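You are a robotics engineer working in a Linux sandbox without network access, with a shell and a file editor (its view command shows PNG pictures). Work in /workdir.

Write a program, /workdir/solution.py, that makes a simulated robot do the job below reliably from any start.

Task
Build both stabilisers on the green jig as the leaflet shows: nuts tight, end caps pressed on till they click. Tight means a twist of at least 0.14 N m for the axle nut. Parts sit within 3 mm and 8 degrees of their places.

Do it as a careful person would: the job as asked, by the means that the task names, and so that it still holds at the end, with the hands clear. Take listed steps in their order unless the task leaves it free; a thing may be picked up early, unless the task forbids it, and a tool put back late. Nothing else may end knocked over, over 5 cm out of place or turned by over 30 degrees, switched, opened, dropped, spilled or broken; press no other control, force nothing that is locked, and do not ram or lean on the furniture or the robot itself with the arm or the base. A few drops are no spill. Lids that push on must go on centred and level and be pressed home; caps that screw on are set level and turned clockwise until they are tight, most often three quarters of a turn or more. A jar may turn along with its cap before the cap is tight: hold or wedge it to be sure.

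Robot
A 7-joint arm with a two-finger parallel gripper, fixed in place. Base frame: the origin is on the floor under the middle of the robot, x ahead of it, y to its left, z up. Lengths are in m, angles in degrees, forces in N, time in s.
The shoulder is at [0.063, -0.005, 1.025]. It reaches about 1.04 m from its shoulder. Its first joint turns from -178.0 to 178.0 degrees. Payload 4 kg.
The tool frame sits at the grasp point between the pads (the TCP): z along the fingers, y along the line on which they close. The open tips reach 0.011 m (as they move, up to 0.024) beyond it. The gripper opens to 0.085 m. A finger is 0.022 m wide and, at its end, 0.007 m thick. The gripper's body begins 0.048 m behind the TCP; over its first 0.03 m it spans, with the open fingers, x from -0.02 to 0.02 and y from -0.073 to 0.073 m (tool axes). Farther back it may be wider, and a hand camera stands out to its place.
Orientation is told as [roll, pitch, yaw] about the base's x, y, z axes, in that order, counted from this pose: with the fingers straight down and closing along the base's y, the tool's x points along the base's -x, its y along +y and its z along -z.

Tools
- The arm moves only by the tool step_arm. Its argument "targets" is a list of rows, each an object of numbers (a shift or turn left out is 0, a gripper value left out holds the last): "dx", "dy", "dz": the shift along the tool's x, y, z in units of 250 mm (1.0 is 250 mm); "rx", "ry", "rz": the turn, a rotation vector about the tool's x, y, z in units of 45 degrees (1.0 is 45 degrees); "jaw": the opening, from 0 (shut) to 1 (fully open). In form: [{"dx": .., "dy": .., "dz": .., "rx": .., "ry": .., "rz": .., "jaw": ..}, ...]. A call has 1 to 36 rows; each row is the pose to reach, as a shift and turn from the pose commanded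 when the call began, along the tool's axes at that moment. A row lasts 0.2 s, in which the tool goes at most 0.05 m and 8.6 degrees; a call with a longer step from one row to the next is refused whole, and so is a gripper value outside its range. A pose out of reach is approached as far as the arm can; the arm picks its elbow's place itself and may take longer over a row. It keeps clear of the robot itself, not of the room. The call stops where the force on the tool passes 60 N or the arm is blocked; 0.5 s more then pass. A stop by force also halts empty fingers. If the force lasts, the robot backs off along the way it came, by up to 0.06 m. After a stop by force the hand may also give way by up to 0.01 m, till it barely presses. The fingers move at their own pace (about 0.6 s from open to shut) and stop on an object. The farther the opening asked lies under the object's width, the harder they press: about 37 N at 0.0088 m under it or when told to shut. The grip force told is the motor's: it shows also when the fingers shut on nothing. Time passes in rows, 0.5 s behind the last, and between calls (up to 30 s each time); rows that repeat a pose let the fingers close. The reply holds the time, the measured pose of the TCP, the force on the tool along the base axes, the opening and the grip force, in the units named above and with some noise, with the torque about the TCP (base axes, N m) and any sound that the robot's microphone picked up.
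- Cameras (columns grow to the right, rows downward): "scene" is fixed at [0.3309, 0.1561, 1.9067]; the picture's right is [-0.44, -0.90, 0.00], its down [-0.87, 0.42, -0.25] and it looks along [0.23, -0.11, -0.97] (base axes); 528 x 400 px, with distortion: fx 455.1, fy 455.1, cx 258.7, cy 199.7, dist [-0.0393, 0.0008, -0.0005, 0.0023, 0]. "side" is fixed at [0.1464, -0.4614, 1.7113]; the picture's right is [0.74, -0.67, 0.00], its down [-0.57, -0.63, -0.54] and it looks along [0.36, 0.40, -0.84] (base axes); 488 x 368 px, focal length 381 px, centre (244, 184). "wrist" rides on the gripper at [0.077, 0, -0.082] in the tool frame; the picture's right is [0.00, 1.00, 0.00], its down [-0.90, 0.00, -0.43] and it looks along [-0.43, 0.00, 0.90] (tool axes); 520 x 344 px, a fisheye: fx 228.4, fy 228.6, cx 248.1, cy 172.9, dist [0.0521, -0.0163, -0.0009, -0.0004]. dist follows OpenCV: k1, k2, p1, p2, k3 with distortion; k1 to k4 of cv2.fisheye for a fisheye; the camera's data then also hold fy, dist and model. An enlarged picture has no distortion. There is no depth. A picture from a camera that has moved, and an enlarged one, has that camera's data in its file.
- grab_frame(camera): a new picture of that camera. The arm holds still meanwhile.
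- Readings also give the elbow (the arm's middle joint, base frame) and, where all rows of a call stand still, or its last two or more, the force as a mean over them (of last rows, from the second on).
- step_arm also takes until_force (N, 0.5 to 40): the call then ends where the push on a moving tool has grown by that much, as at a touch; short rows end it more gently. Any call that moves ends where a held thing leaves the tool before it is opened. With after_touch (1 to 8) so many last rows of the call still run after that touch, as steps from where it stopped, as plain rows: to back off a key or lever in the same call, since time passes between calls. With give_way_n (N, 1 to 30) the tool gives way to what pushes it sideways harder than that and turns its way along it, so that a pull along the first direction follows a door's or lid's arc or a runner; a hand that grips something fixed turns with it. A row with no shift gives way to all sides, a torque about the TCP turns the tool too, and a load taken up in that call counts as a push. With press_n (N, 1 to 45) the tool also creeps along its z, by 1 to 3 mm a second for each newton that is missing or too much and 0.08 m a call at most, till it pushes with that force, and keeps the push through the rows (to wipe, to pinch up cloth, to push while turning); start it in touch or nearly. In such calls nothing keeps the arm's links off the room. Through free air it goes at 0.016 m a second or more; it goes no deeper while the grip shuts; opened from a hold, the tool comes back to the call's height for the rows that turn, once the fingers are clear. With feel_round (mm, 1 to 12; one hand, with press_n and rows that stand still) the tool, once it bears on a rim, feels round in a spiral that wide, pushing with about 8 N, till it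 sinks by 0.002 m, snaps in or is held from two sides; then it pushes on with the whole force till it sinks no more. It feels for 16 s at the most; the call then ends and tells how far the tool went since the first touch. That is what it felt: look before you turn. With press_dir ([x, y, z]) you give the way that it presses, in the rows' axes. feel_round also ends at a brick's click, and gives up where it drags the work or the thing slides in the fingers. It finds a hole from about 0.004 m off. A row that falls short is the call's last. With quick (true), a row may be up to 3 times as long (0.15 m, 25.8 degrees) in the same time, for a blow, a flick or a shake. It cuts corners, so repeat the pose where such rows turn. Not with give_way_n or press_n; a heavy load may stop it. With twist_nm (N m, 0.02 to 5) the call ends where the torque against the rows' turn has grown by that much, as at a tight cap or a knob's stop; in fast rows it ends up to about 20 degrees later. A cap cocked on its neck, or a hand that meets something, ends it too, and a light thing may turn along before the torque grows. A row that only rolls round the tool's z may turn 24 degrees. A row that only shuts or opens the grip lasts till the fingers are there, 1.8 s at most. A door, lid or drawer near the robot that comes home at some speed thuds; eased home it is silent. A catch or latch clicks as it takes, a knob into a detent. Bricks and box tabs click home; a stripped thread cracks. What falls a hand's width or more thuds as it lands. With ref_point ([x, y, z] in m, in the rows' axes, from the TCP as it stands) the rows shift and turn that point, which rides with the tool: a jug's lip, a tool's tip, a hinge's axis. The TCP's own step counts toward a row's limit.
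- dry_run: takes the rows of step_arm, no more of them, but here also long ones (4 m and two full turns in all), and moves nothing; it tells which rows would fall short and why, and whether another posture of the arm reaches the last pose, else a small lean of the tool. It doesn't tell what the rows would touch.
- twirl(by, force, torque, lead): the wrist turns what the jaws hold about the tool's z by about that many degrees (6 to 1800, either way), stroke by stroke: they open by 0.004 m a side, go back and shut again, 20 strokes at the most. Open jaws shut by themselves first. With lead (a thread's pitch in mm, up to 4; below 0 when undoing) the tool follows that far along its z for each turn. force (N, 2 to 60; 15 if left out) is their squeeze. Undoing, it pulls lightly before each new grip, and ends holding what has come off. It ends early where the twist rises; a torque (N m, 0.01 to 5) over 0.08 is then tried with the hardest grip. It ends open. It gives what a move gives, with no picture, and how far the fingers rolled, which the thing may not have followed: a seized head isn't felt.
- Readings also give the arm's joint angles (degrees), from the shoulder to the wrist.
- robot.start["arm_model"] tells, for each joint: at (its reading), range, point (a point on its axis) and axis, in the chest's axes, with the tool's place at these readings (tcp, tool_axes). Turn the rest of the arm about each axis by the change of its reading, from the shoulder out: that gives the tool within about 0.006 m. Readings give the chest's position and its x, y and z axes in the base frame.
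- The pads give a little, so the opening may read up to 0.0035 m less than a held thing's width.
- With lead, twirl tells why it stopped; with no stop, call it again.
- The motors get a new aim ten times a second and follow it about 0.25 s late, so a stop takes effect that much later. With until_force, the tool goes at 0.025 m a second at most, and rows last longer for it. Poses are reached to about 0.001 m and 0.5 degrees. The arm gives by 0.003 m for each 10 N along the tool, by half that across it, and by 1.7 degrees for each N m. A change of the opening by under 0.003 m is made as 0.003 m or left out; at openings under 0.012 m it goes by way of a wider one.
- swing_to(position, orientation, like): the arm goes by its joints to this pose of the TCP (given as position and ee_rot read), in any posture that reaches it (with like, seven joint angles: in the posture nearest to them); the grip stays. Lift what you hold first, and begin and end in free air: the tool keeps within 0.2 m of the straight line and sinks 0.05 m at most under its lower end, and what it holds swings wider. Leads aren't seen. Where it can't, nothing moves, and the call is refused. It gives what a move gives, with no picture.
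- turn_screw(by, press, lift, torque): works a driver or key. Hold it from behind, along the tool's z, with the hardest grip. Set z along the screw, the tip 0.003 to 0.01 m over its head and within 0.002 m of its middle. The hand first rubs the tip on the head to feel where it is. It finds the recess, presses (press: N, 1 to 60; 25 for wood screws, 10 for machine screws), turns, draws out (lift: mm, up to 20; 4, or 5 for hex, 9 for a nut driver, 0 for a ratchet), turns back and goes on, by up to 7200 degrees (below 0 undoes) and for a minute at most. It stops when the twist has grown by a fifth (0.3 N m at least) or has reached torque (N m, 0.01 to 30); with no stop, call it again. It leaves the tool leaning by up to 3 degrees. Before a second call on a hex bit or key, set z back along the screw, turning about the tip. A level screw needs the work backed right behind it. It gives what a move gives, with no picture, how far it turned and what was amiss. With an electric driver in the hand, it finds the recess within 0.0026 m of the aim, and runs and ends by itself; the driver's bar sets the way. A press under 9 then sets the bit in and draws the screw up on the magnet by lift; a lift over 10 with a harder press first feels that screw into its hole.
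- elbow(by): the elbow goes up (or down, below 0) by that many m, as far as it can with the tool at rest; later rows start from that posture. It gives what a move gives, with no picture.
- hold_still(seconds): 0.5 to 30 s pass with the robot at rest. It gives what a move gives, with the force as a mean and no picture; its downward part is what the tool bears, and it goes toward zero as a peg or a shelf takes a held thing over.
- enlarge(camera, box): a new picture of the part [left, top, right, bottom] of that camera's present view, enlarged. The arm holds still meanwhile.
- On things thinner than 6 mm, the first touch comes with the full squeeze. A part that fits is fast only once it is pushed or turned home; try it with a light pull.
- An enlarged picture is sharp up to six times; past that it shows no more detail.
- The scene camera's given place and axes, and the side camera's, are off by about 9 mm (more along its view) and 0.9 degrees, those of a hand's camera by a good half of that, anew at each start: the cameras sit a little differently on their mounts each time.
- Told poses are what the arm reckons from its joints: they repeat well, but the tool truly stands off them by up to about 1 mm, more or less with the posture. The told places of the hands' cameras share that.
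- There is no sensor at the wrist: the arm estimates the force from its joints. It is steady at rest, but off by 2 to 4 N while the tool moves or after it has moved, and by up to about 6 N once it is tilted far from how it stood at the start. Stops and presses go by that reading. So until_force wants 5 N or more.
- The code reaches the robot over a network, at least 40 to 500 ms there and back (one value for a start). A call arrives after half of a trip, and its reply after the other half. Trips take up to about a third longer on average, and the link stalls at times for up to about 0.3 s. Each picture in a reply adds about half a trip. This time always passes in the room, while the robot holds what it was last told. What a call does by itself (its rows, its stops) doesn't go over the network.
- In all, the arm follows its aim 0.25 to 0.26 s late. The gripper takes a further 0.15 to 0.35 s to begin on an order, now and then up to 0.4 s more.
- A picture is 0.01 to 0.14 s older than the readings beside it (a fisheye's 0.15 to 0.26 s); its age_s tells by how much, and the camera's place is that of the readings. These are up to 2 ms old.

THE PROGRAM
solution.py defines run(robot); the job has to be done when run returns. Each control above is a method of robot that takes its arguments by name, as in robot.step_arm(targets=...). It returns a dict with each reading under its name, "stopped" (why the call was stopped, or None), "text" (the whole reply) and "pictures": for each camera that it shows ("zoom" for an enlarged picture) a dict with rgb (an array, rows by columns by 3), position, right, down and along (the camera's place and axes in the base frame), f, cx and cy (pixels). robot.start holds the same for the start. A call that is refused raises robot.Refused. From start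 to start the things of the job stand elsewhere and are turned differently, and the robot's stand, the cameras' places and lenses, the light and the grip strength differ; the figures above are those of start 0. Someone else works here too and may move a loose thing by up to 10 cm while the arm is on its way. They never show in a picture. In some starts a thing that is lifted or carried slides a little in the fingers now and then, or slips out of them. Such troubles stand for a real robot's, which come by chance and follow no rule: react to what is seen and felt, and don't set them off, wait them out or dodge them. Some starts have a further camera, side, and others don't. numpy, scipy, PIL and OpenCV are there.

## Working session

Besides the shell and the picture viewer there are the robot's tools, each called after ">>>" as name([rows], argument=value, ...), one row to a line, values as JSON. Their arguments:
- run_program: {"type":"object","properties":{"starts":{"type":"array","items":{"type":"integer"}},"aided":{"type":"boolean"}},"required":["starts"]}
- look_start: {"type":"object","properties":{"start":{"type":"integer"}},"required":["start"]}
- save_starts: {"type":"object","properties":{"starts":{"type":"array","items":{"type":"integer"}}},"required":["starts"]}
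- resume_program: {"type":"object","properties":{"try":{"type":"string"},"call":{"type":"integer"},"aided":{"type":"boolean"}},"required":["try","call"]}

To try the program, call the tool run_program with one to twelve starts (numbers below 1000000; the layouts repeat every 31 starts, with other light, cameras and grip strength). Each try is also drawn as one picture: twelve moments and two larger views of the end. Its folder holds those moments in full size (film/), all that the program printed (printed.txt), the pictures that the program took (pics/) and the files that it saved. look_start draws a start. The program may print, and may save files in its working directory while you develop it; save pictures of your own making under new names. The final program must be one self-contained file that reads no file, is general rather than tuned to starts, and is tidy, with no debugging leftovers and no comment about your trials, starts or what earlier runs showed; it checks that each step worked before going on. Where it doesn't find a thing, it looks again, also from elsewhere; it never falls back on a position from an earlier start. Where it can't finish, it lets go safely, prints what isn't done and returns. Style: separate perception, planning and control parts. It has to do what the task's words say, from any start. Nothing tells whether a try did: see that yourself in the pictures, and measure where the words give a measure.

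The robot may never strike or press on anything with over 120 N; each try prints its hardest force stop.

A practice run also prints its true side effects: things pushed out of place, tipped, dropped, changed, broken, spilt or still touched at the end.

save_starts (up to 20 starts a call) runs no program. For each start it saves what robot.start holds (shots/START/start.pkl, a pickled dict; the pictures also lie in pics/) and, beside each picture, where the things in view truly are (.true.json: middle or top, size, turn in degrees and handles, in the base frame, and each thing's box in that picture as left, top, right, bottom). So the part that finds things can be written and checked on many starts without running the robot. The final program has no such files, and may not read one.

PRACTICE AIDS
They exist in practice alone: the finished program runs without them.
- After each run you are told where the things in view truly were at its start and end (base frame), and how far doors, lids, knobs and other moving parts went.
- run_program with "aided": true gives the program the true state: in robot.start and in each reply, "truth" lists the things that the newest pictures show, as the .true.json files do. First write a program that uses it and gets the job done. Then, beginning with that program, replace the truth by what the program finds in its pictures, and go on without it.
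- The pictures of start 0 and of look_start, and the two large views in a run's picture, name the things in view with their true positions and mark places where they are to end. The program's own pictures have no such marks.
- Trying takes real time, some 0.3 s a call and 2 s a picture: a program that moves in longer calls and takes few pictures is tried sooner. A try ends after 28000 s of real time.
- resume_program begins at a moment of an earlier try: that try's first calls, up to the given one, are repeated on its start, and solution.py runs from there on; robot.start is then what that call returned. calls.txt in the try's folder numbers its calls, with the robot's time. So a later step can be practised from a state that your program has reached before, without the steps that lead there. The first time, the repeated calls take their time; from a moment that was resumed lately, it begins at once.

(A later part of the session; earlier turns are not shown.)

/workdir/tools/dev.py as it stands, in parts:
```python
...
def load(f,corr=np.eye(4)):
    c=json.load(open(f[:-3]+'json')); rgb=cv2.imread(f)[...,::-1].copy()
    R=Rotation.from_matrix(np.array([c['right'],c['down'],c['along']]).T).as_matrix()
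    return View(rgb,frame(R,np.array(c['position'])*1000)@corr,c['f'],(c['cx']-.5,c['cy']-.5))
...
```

View /workdir/tmp/end039.png

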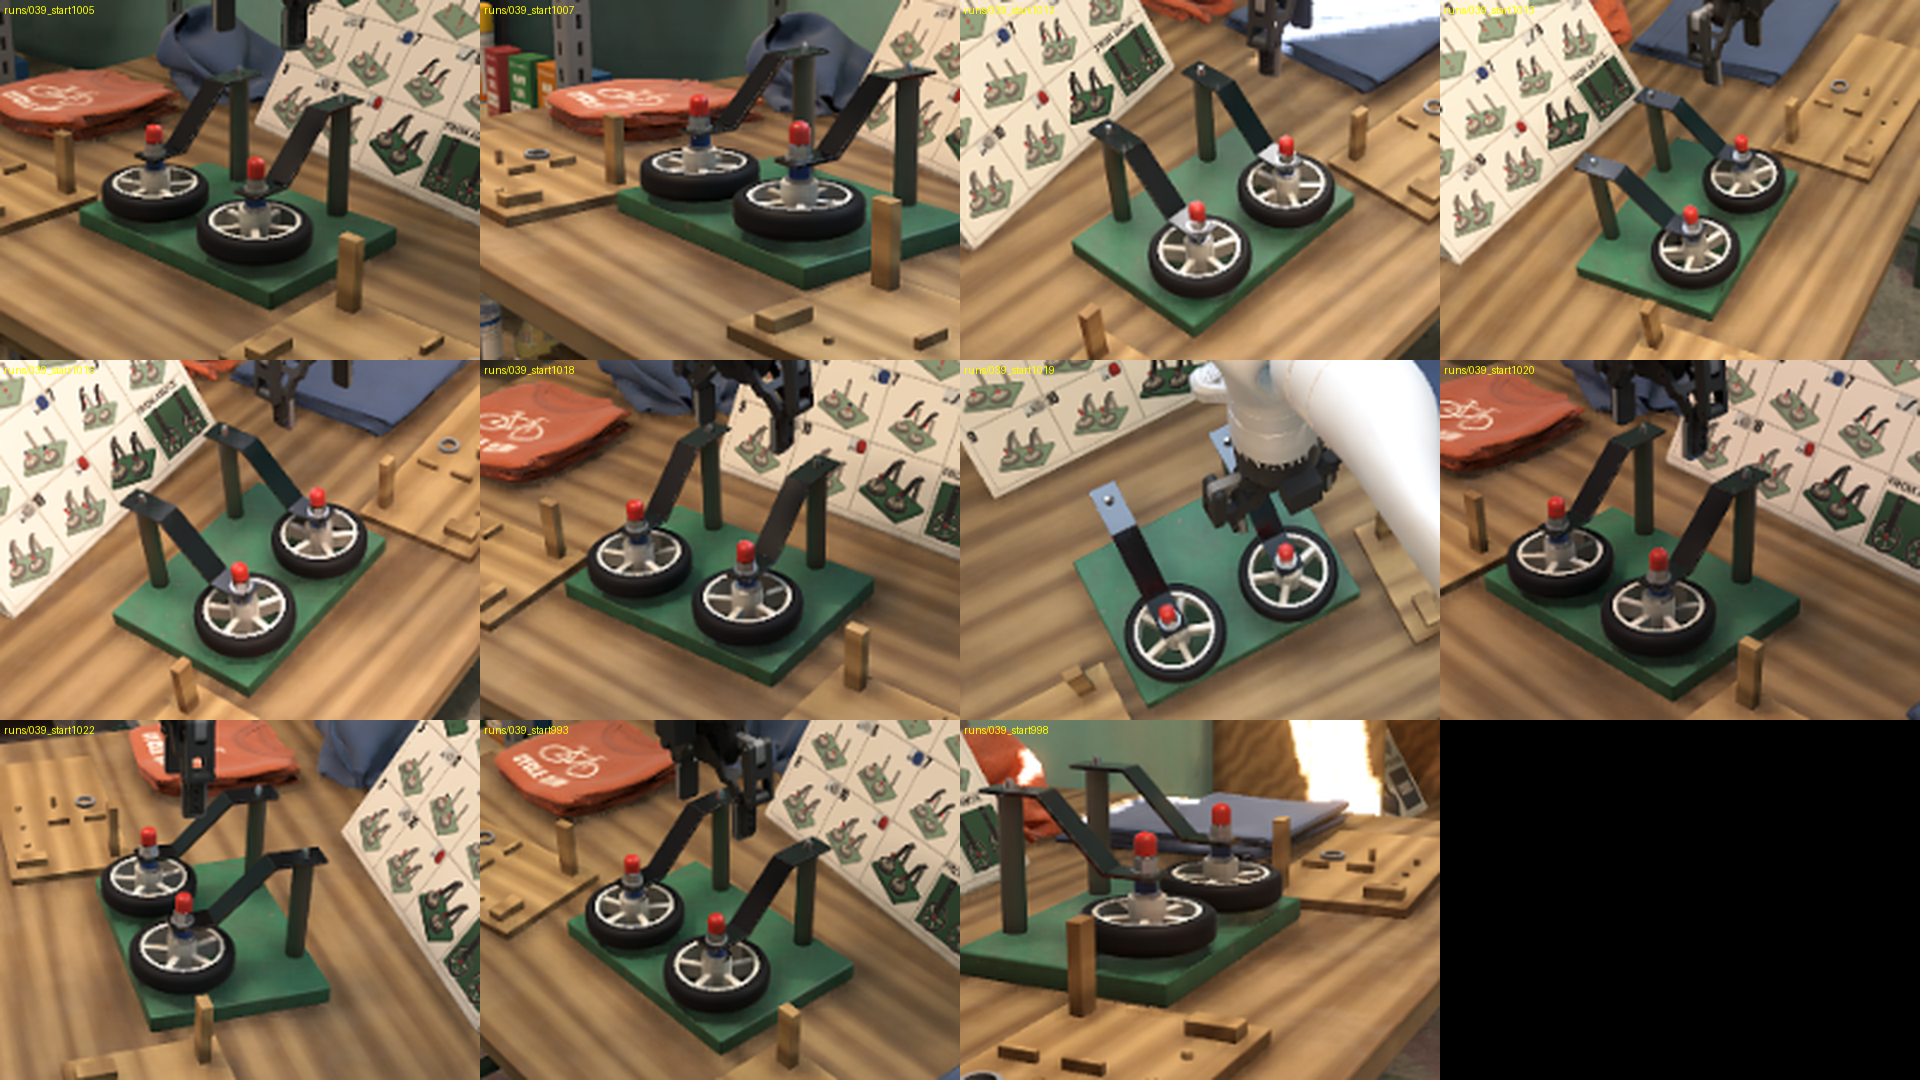

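```bash
cd /workdir && cmp solution.py tmp/sol039_clean.py && cmp solution.py runs/039_start993/solution.py && echo same; grep -n -i "spare\|leaflet" solution.py | head -20; ls shots | head -40; ls tmp | grep -i leaf; python3 - <<'E'
import json,glob,collections
for s in sorted(glob.glob('shots/*'))[:12]:
    best={}
    for f in glob.glob(s+'/**/*.true.json',recursive=True):
        d=json.load(open(f))
        it=d if isinstance(d,list) else d.get('things',d)
        c=collections.Counter((t.get('name') if isinstance(t,dict) else t) for t in it)
        for k,v in c.items(): best[k]=max(best.get(k,0),v)
    print(s,best)
E
```

```text
same
1:"""Builds the two stabilisers on the green jig, in the order of the leaflet.
341:# The leaflet's steps, each with the height of the part's seat above the jig's plate.
1337:                (across, bite), spare = choice
1339:                grasp = Grasp(kind, tool, inverse(tool) @ pose, width, width + spare, least - 3)
1345:            return cheapest([(cost + (16 - spare) / 2, (place, spare)) for cost, place in places for spare in (16, 8)],
0
1
10
11
12
13
14
15
16
17
18
19
2
27
29
3
31013
4
5
6
7
8
9
shots/0 {'stabiliser jig': 1, 'axle bolt': 2, 'brass bush': 2, 'stabiliser wheel': 2, 'wide washer': 4, 'spacer': 2, 'cranked bracket': 2, 'axle nut': 1}
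shots/1 {'stabiliser jig': 1, 'axle bolt': 2, 'brass bush': 2, 'stabiliser wheel': 2, 'wide washer': 4, 'spacer': 2, 'cranked bracket': 2, 'axle nut': 1}
shots/10 {'stabiliser jig': 1, 'axle bolt': 2, 'brass bush': 2, 'stabiliser wheel': 2, 'wide washer': 4, 'spacer': 2, 'cranked bracket': 2, 'axle nut': 1}
shots/11 {'stabiliser jig': 1, 'axle bolt': 2, 'brass bush': 2, 'stabiliser wheel': 2, 'wide washer': 4, 'spacer': 2, 'cranked bracket': 2, 'axle nut': 1}
shots/12 {'stabiliser jig': 1, 'axle bolt': 2, 'brass bush': 2, 'stabiliser wheel': 2, 'wide washer': 4, 'spacer': 2, 'cranked bracket': 2, 'axle nut': 1}
shots/13 {'stabiliser jig': 1, 'axle bolt': 2, 'brass bush': 2, 'stabiliser wheel': 2, 'wide washer': 4, 'spacer': 2, 'cranked bracket': 2, 'axle nut': 1}
shots/14 {'stabiliser jig': 1, 'axle bolt': 2, 'brass bush': 2, 'stabiliser wheel': 2, 'wide washer': 4, 'spacer': 2, 'cranked bracket': 2, 'axle nut': 1}
shots/15 {'stabiliser jig': 1, 'axle bolt': 2, 'brass bush': 2, 'stabiliser wheel': 2, 'wide washer': 4, 'spacer': 2, 'cranked bracket': 2, 'axle nut': 1}
shots/16 {'stabiliser jig': 1, 'axle bolt': 2, 'brass bush': 2, 'stabiliser wheel': 2, 'wide washer': 4, 'spacer': 2, 'cranked bracket': 2, 'axle nut': 1}
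shots/17 {'stabiliser jig': 1, 'axle bolt': 2, 'brass bush': 2, 'stabiliser wheel': 2, 'wide washer': 4, 'spacer': 2, 'cranked bracket': 2, 'axle nut': 1}
shots/18 {'stabiliser jig': 1, 'axle bolt': 2, 'brass bush': 2, 'stabiliser wheel': 2, 'wide washer': 4, 'spacer': 2, 'cranked bracket': 2, 'axle nut': 1}
shots/19 {'stabiliser jig': 1, 'axle bolt': 2, 'brass bush': 2, 'stabiliser wheel': 2, 'wide washer': 4, 'spacer': 2, 'cranked bracket': 2, 'axle nut': 1}
```

```bash
cd /workdir && sed -n 1,40p solution.py; find . -iname "*leaf*" | head; ls runs | head -12; ls runs/001_*/pics | head -40
```

```text
"""Builds the two stabilisers on the green jig, in the order of the leaflet.

The hand camera finds the jig, on whose sockets it and the arm are calibrated. The loose parts
are found by fitting their models to its pictures. Each part is measured again from close by,
picked up, measured in the fingers, put on, and looked at on the jig before the next is begun.

Lengths are in mm and angles in degrees; poses are 4 x 4 matrices. The file goes from geometry
and models through perception, planning and control to the job itself.
"""
import contextlib
import functools
import itertools
import operator
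from collections import Counter
from dataclasses import dataclass

import cv2
import numpy as np
from scipy import ndimage
from scipy.optimize import least_squares
from scipy.spatial.distance import cdist
from scipy.spatial.transform import Rotation


# ======================================================================================
# Geometry
# ======================================================================================

UP = np.array([0.0, 0.0, 1.0])
LEVEL = np.eye(3)[:2]
inverse = np.linalg.inv
norm = np.linalg.norm
first = operator.itemgetter(0)


def frame(axes, place):
    pose = np.eye(4)
    pose[:3, :3], pose[:3, 3] = axes, place
    return pose

002_start0
003_start0
004_start0
004_start12
004_start17
004_start3
005_start0
005_start3
006_start10
006_start13
006_start15
006_start19ls: cannot access 'runs/001_*/pics': No such file or directory
```

```bash
cd /workdir && sed -n 335,360p solution.py; ls runs/002_start0/pics | head -60; ls runs/003_start0/pics | head -20; ls -t tmp | tail -40; ls start0 start0/pics
```

```text
SPACER = Kind("spacer", _ring(9.5, 5.4, 12), ("blue",), 19.0, ((0, 2), (0, 12)), (-35, 10), reversible=True)
BRACKET = Kind("bracket", _bracket(), ("black", "steel"), 30.0, ((58, 28.5), (72, 42)), (-30, -10), period=360)
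NUT = Kind("nut", Shape([hexagon(17.05, 0, 10)], [tube(5.25, 0, 10)], step=0.7), STEEL, 17.0,
           ((0, 2), (0, 10)), (-30, 10), period=60, reversible=True)
CAP = Kind("cap", _cap(), ("red",), 18.0, ((0, 3), (0, 12)), (-20, 10))

# The leaflet's steps, each with the height of the part's seat above the jig's plate.
STEPS = [(BOLT, TIP_HEIGHT - BOLT.height), (BUSH, 9.1), (WHEEL, 9.1), (WASHER, 47.1), (SPACER, 49.6),
         (BRACKET, 61.6), (WASHER, 65.6), (NUT, 68.1), (CAP, 80.0)]

# The jig's frame lies in the middle of the plate's top, with y from the sockets to the posts.
SOCKET = Shape([tube(17, 0, SOCKET_HEIGHT)], [hexagon(17.75, 0, SOCKET_HEIGHT)])
JIG = Shape([box((-140, 140), (-100, 100), (-PLATE_HEIGHT, 0)),
             *(tube(17, 0, SOCKET_HEIGHT, x, y) for x, y in SOCKETS),
             *(tube(11, 0, POST_HEIGHT, x, y + POST_OFFSET) for x, y in SOCKETS),
             *(tube(4.5, POST_HEIGHT, PIN_TOP, x, y + POST_OFFSET) for x, y in SOCKETS)], step=5)
BOLT_HEAD = Shape([hexagon(17, 0, 6.1), tube(11.6, 6.1, 8.1)])
BOLT_TIP = Shape([Round((4.9, -8), (4.9, -1.3), (4, 0))], step=0.4)


@functools.cache
def board_shape(side):
    """A kit board with its rests and pegs. The left one (side -1) mirrors the right one."""
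    def block(x, y, half_x, half_y, height):
        return box((side * x - half_x, side * x + half_x), (y - half_y, y + half_y), (0, height))

000_scene.json
000_scene.png
000_side.json
000_side.png
000_wrist.json
000_wrist.png
001_zoom.json
001_zoom.png
002_zoom.json
002_zoom.png
003_zoom.json
003_zoom.png
004_zoom.json
004_zoom.png
005_zoom.json
005_zoom.png
006_zoom.json
006_zoom.png
007_zoom.json
007_zoom.png
008_zoom.json
008_zoom.png
009_zoom.json
009_zoom.png
010_zoom.json
010_zoom.png
011_zoom.json
011_zoom.png
012_zoom.json
012_zoom.png
013_zoom.json
013_zoom.png
014_zoom.json
014_zoom.png
015_zoom.json
015_zoom.png
016_zoom.json
016_zoom.png
000_scene.json
000_scene.png
000_side.json
000_side.png
000_wrist.json
000_wrist.png
004_wrist.json
004_wrist.png
005_zoom.json
005_zoom.png
006_zoom.json
006_zoom.png
007_zoom.json
007_zoom.png
012_wrist.json
012_wrist.png
013_zoom.json
013_zoom.png
014_zoom.json
014_zoom.png
h3.py
h2.py
hs.py
bolt3.py
pp.py
caps4.py
caps3.py
caps2.py
caps.py
s50.py
sol017.py
u.py
t.py
found46.pkl
mos46.png
o2
found45.pkl
mos45.png
found44.pkl
mos44.png
found41.pkl
mos41.png
found37.pkl
mos37.png
found38.pkl
mos38.png
found33.pkl
mos33.png
found36.pkl
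mos36.png
found31.pkl
mos31.png
found32.pkl
mos32.png
p
boards.pkl
dims.py
cal006.pkl
cal2.py
cal.py
start0:
pics

start0/pics:
000_scene.json
000_scene.png
000_side.json
000_side.png
000_wrist.json
000_wrist.png
```

View /workdir/runs/039_start1022/film.png

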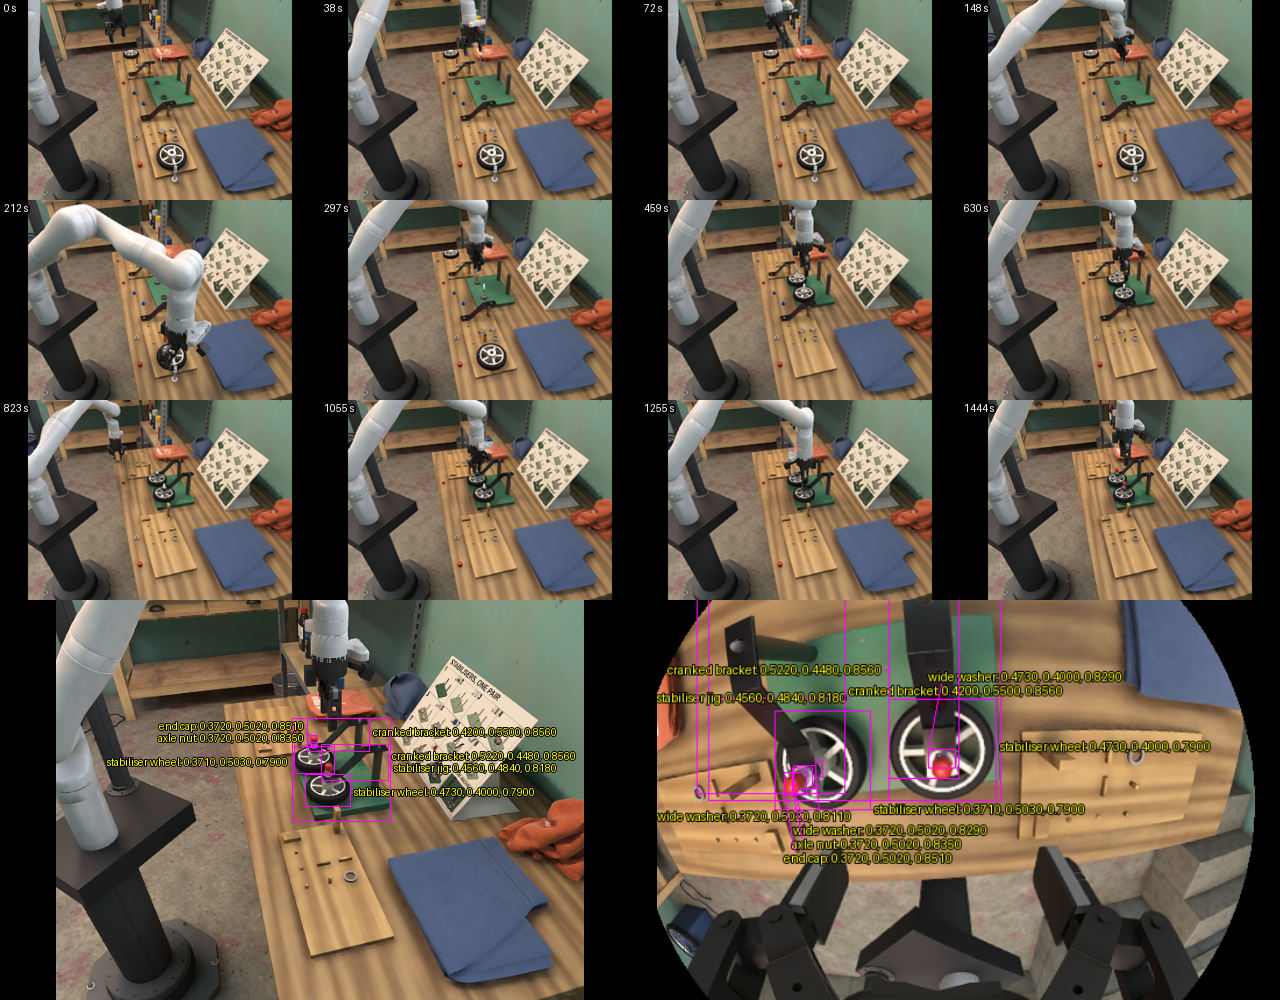

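```bash
cd /workdir && sed -n 355,378p solution.py; python3 - <<'E'
from PIL import Image, ImageDraw
import glob
fs=sorted(glob.glob('runs/002_start0/pics/*zoom.png'))[:16]+sorted(glob.glob('runs/003_start0/pics/*zoom.png'))[:24]
W,H=240,180
sh=Image.new('RGB',(W*8,H*5))
for i,f in enumerate(fs):
    im=Image.open(f).convert('RGB'); im.thumbnail((W,H))
    ImageDraw.Draw(im).text((2,2),f[5:8]+' '+f[-12:-9],fill=(255,0,255))
    sh.paste(im,(i%8*W,i//8*H))
sh.save('tmp/early.png')
E
```

```text
@functools.cache
def board_shape(side):
    """A kit board with its rests and pegs. The left one (side -1) mirrors the right one."""
    def block(x, y, half_x, half_y, height):
        return box((side * x - half_x, side * x + half_x), (y - half_y, y + half_y), (0, height))

    return Shape([box((-165, 165), (-80, 80), (-BOARD_HEIGHT, 0)), tube(14.3, 0, 6, side * 10, 45, bore=10.5),
                  tube(4, 0, 14, side * 12), *(tube(3.5, 0, 6, side * x, -50) for x in (-90, -40, 12)),
                  block(-40, 0, 2.8, 15, 9), block(-40, 50, 2.8, 15, 9),
                  block(-135, -50, 10, 20, 12), block(-135, 58, 10, 6, 72)], step=2.5)


def tip_reach(opening):
    """How far the finger tips stand beyond the TCP; they swing on 57 mm links."""
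    return np.sqrt(57.15 ** 2 - (opening / 2 - 4.9) ** 2) - 32.8


@functools.cache
def finger_shape(narrow, wide):
    """The room, in the tool's frame, that the fingers sweep between two openings."""
    tip, inner, outer = tip_reach(narrow), narrow / 2, wide / 2
    return Shape([solid for side in (-1, 1) for solid in (
        box((-11, 11), (side * inner, side * (outer + 7)), (tip - 38, tip)),
        box((-13.5, 13.5), (side * (inner + 7), side * (outer + 14.5)), (tip - 48, tip - 6.5)))], step=2, spacing=3)
```

View /workdir/tmp/early.png

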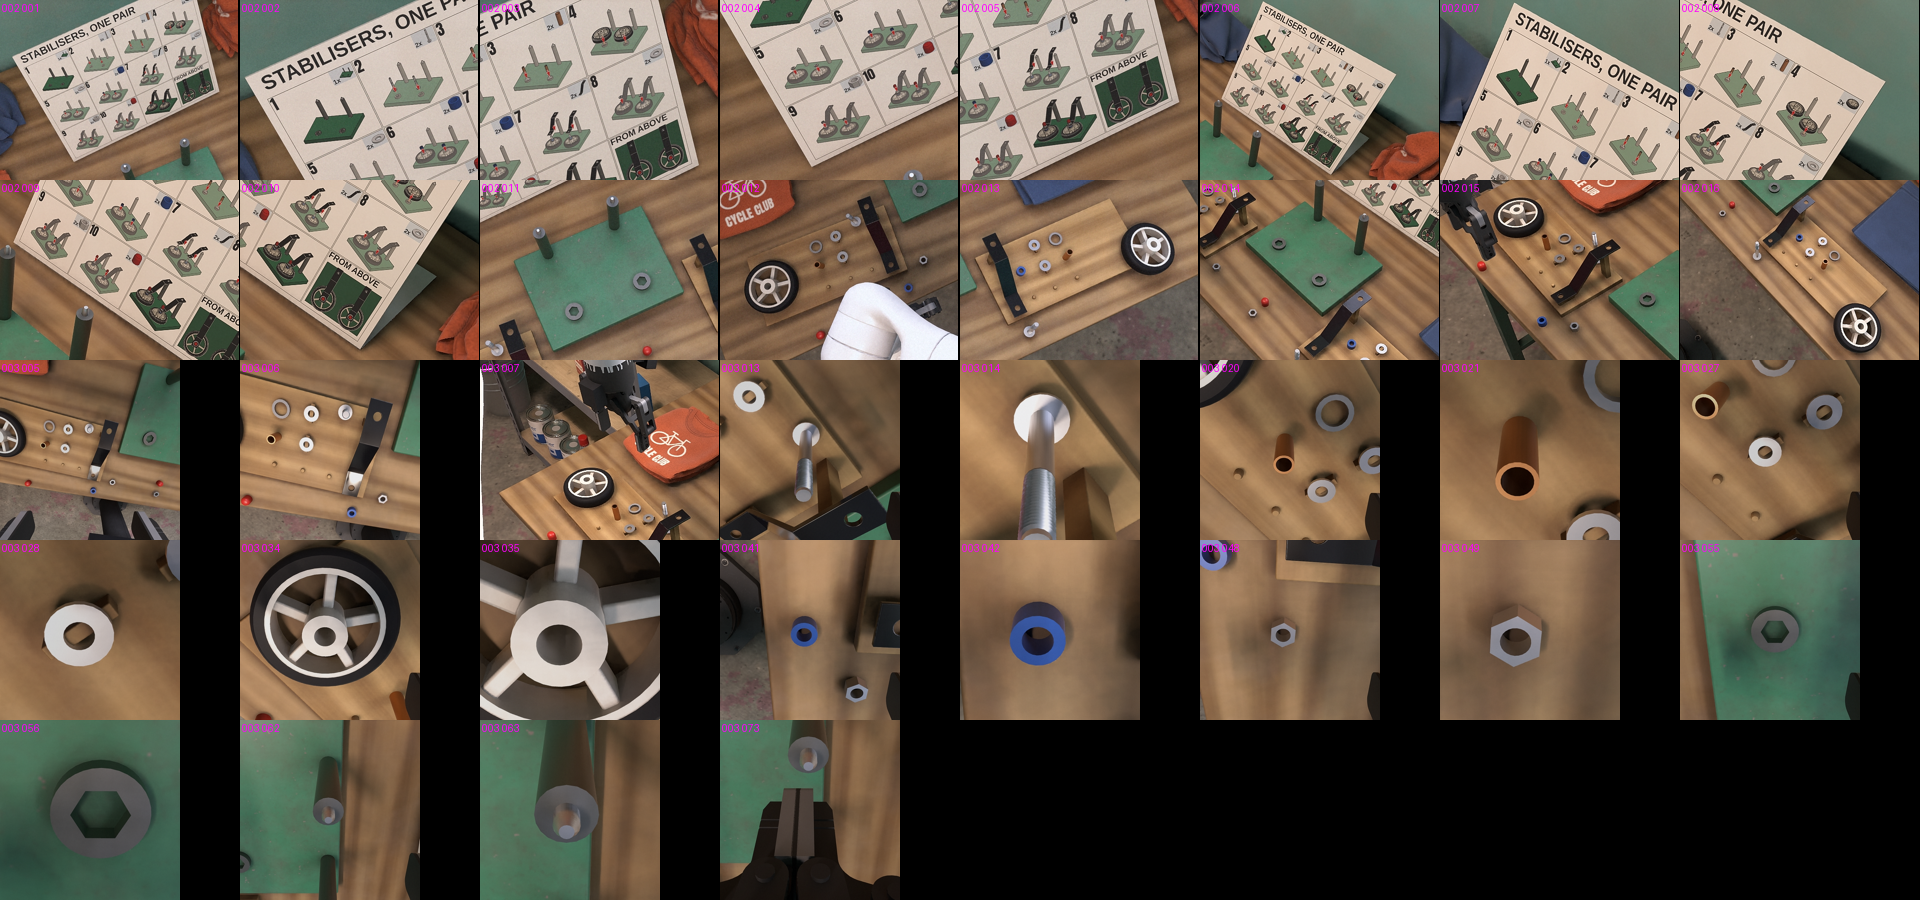

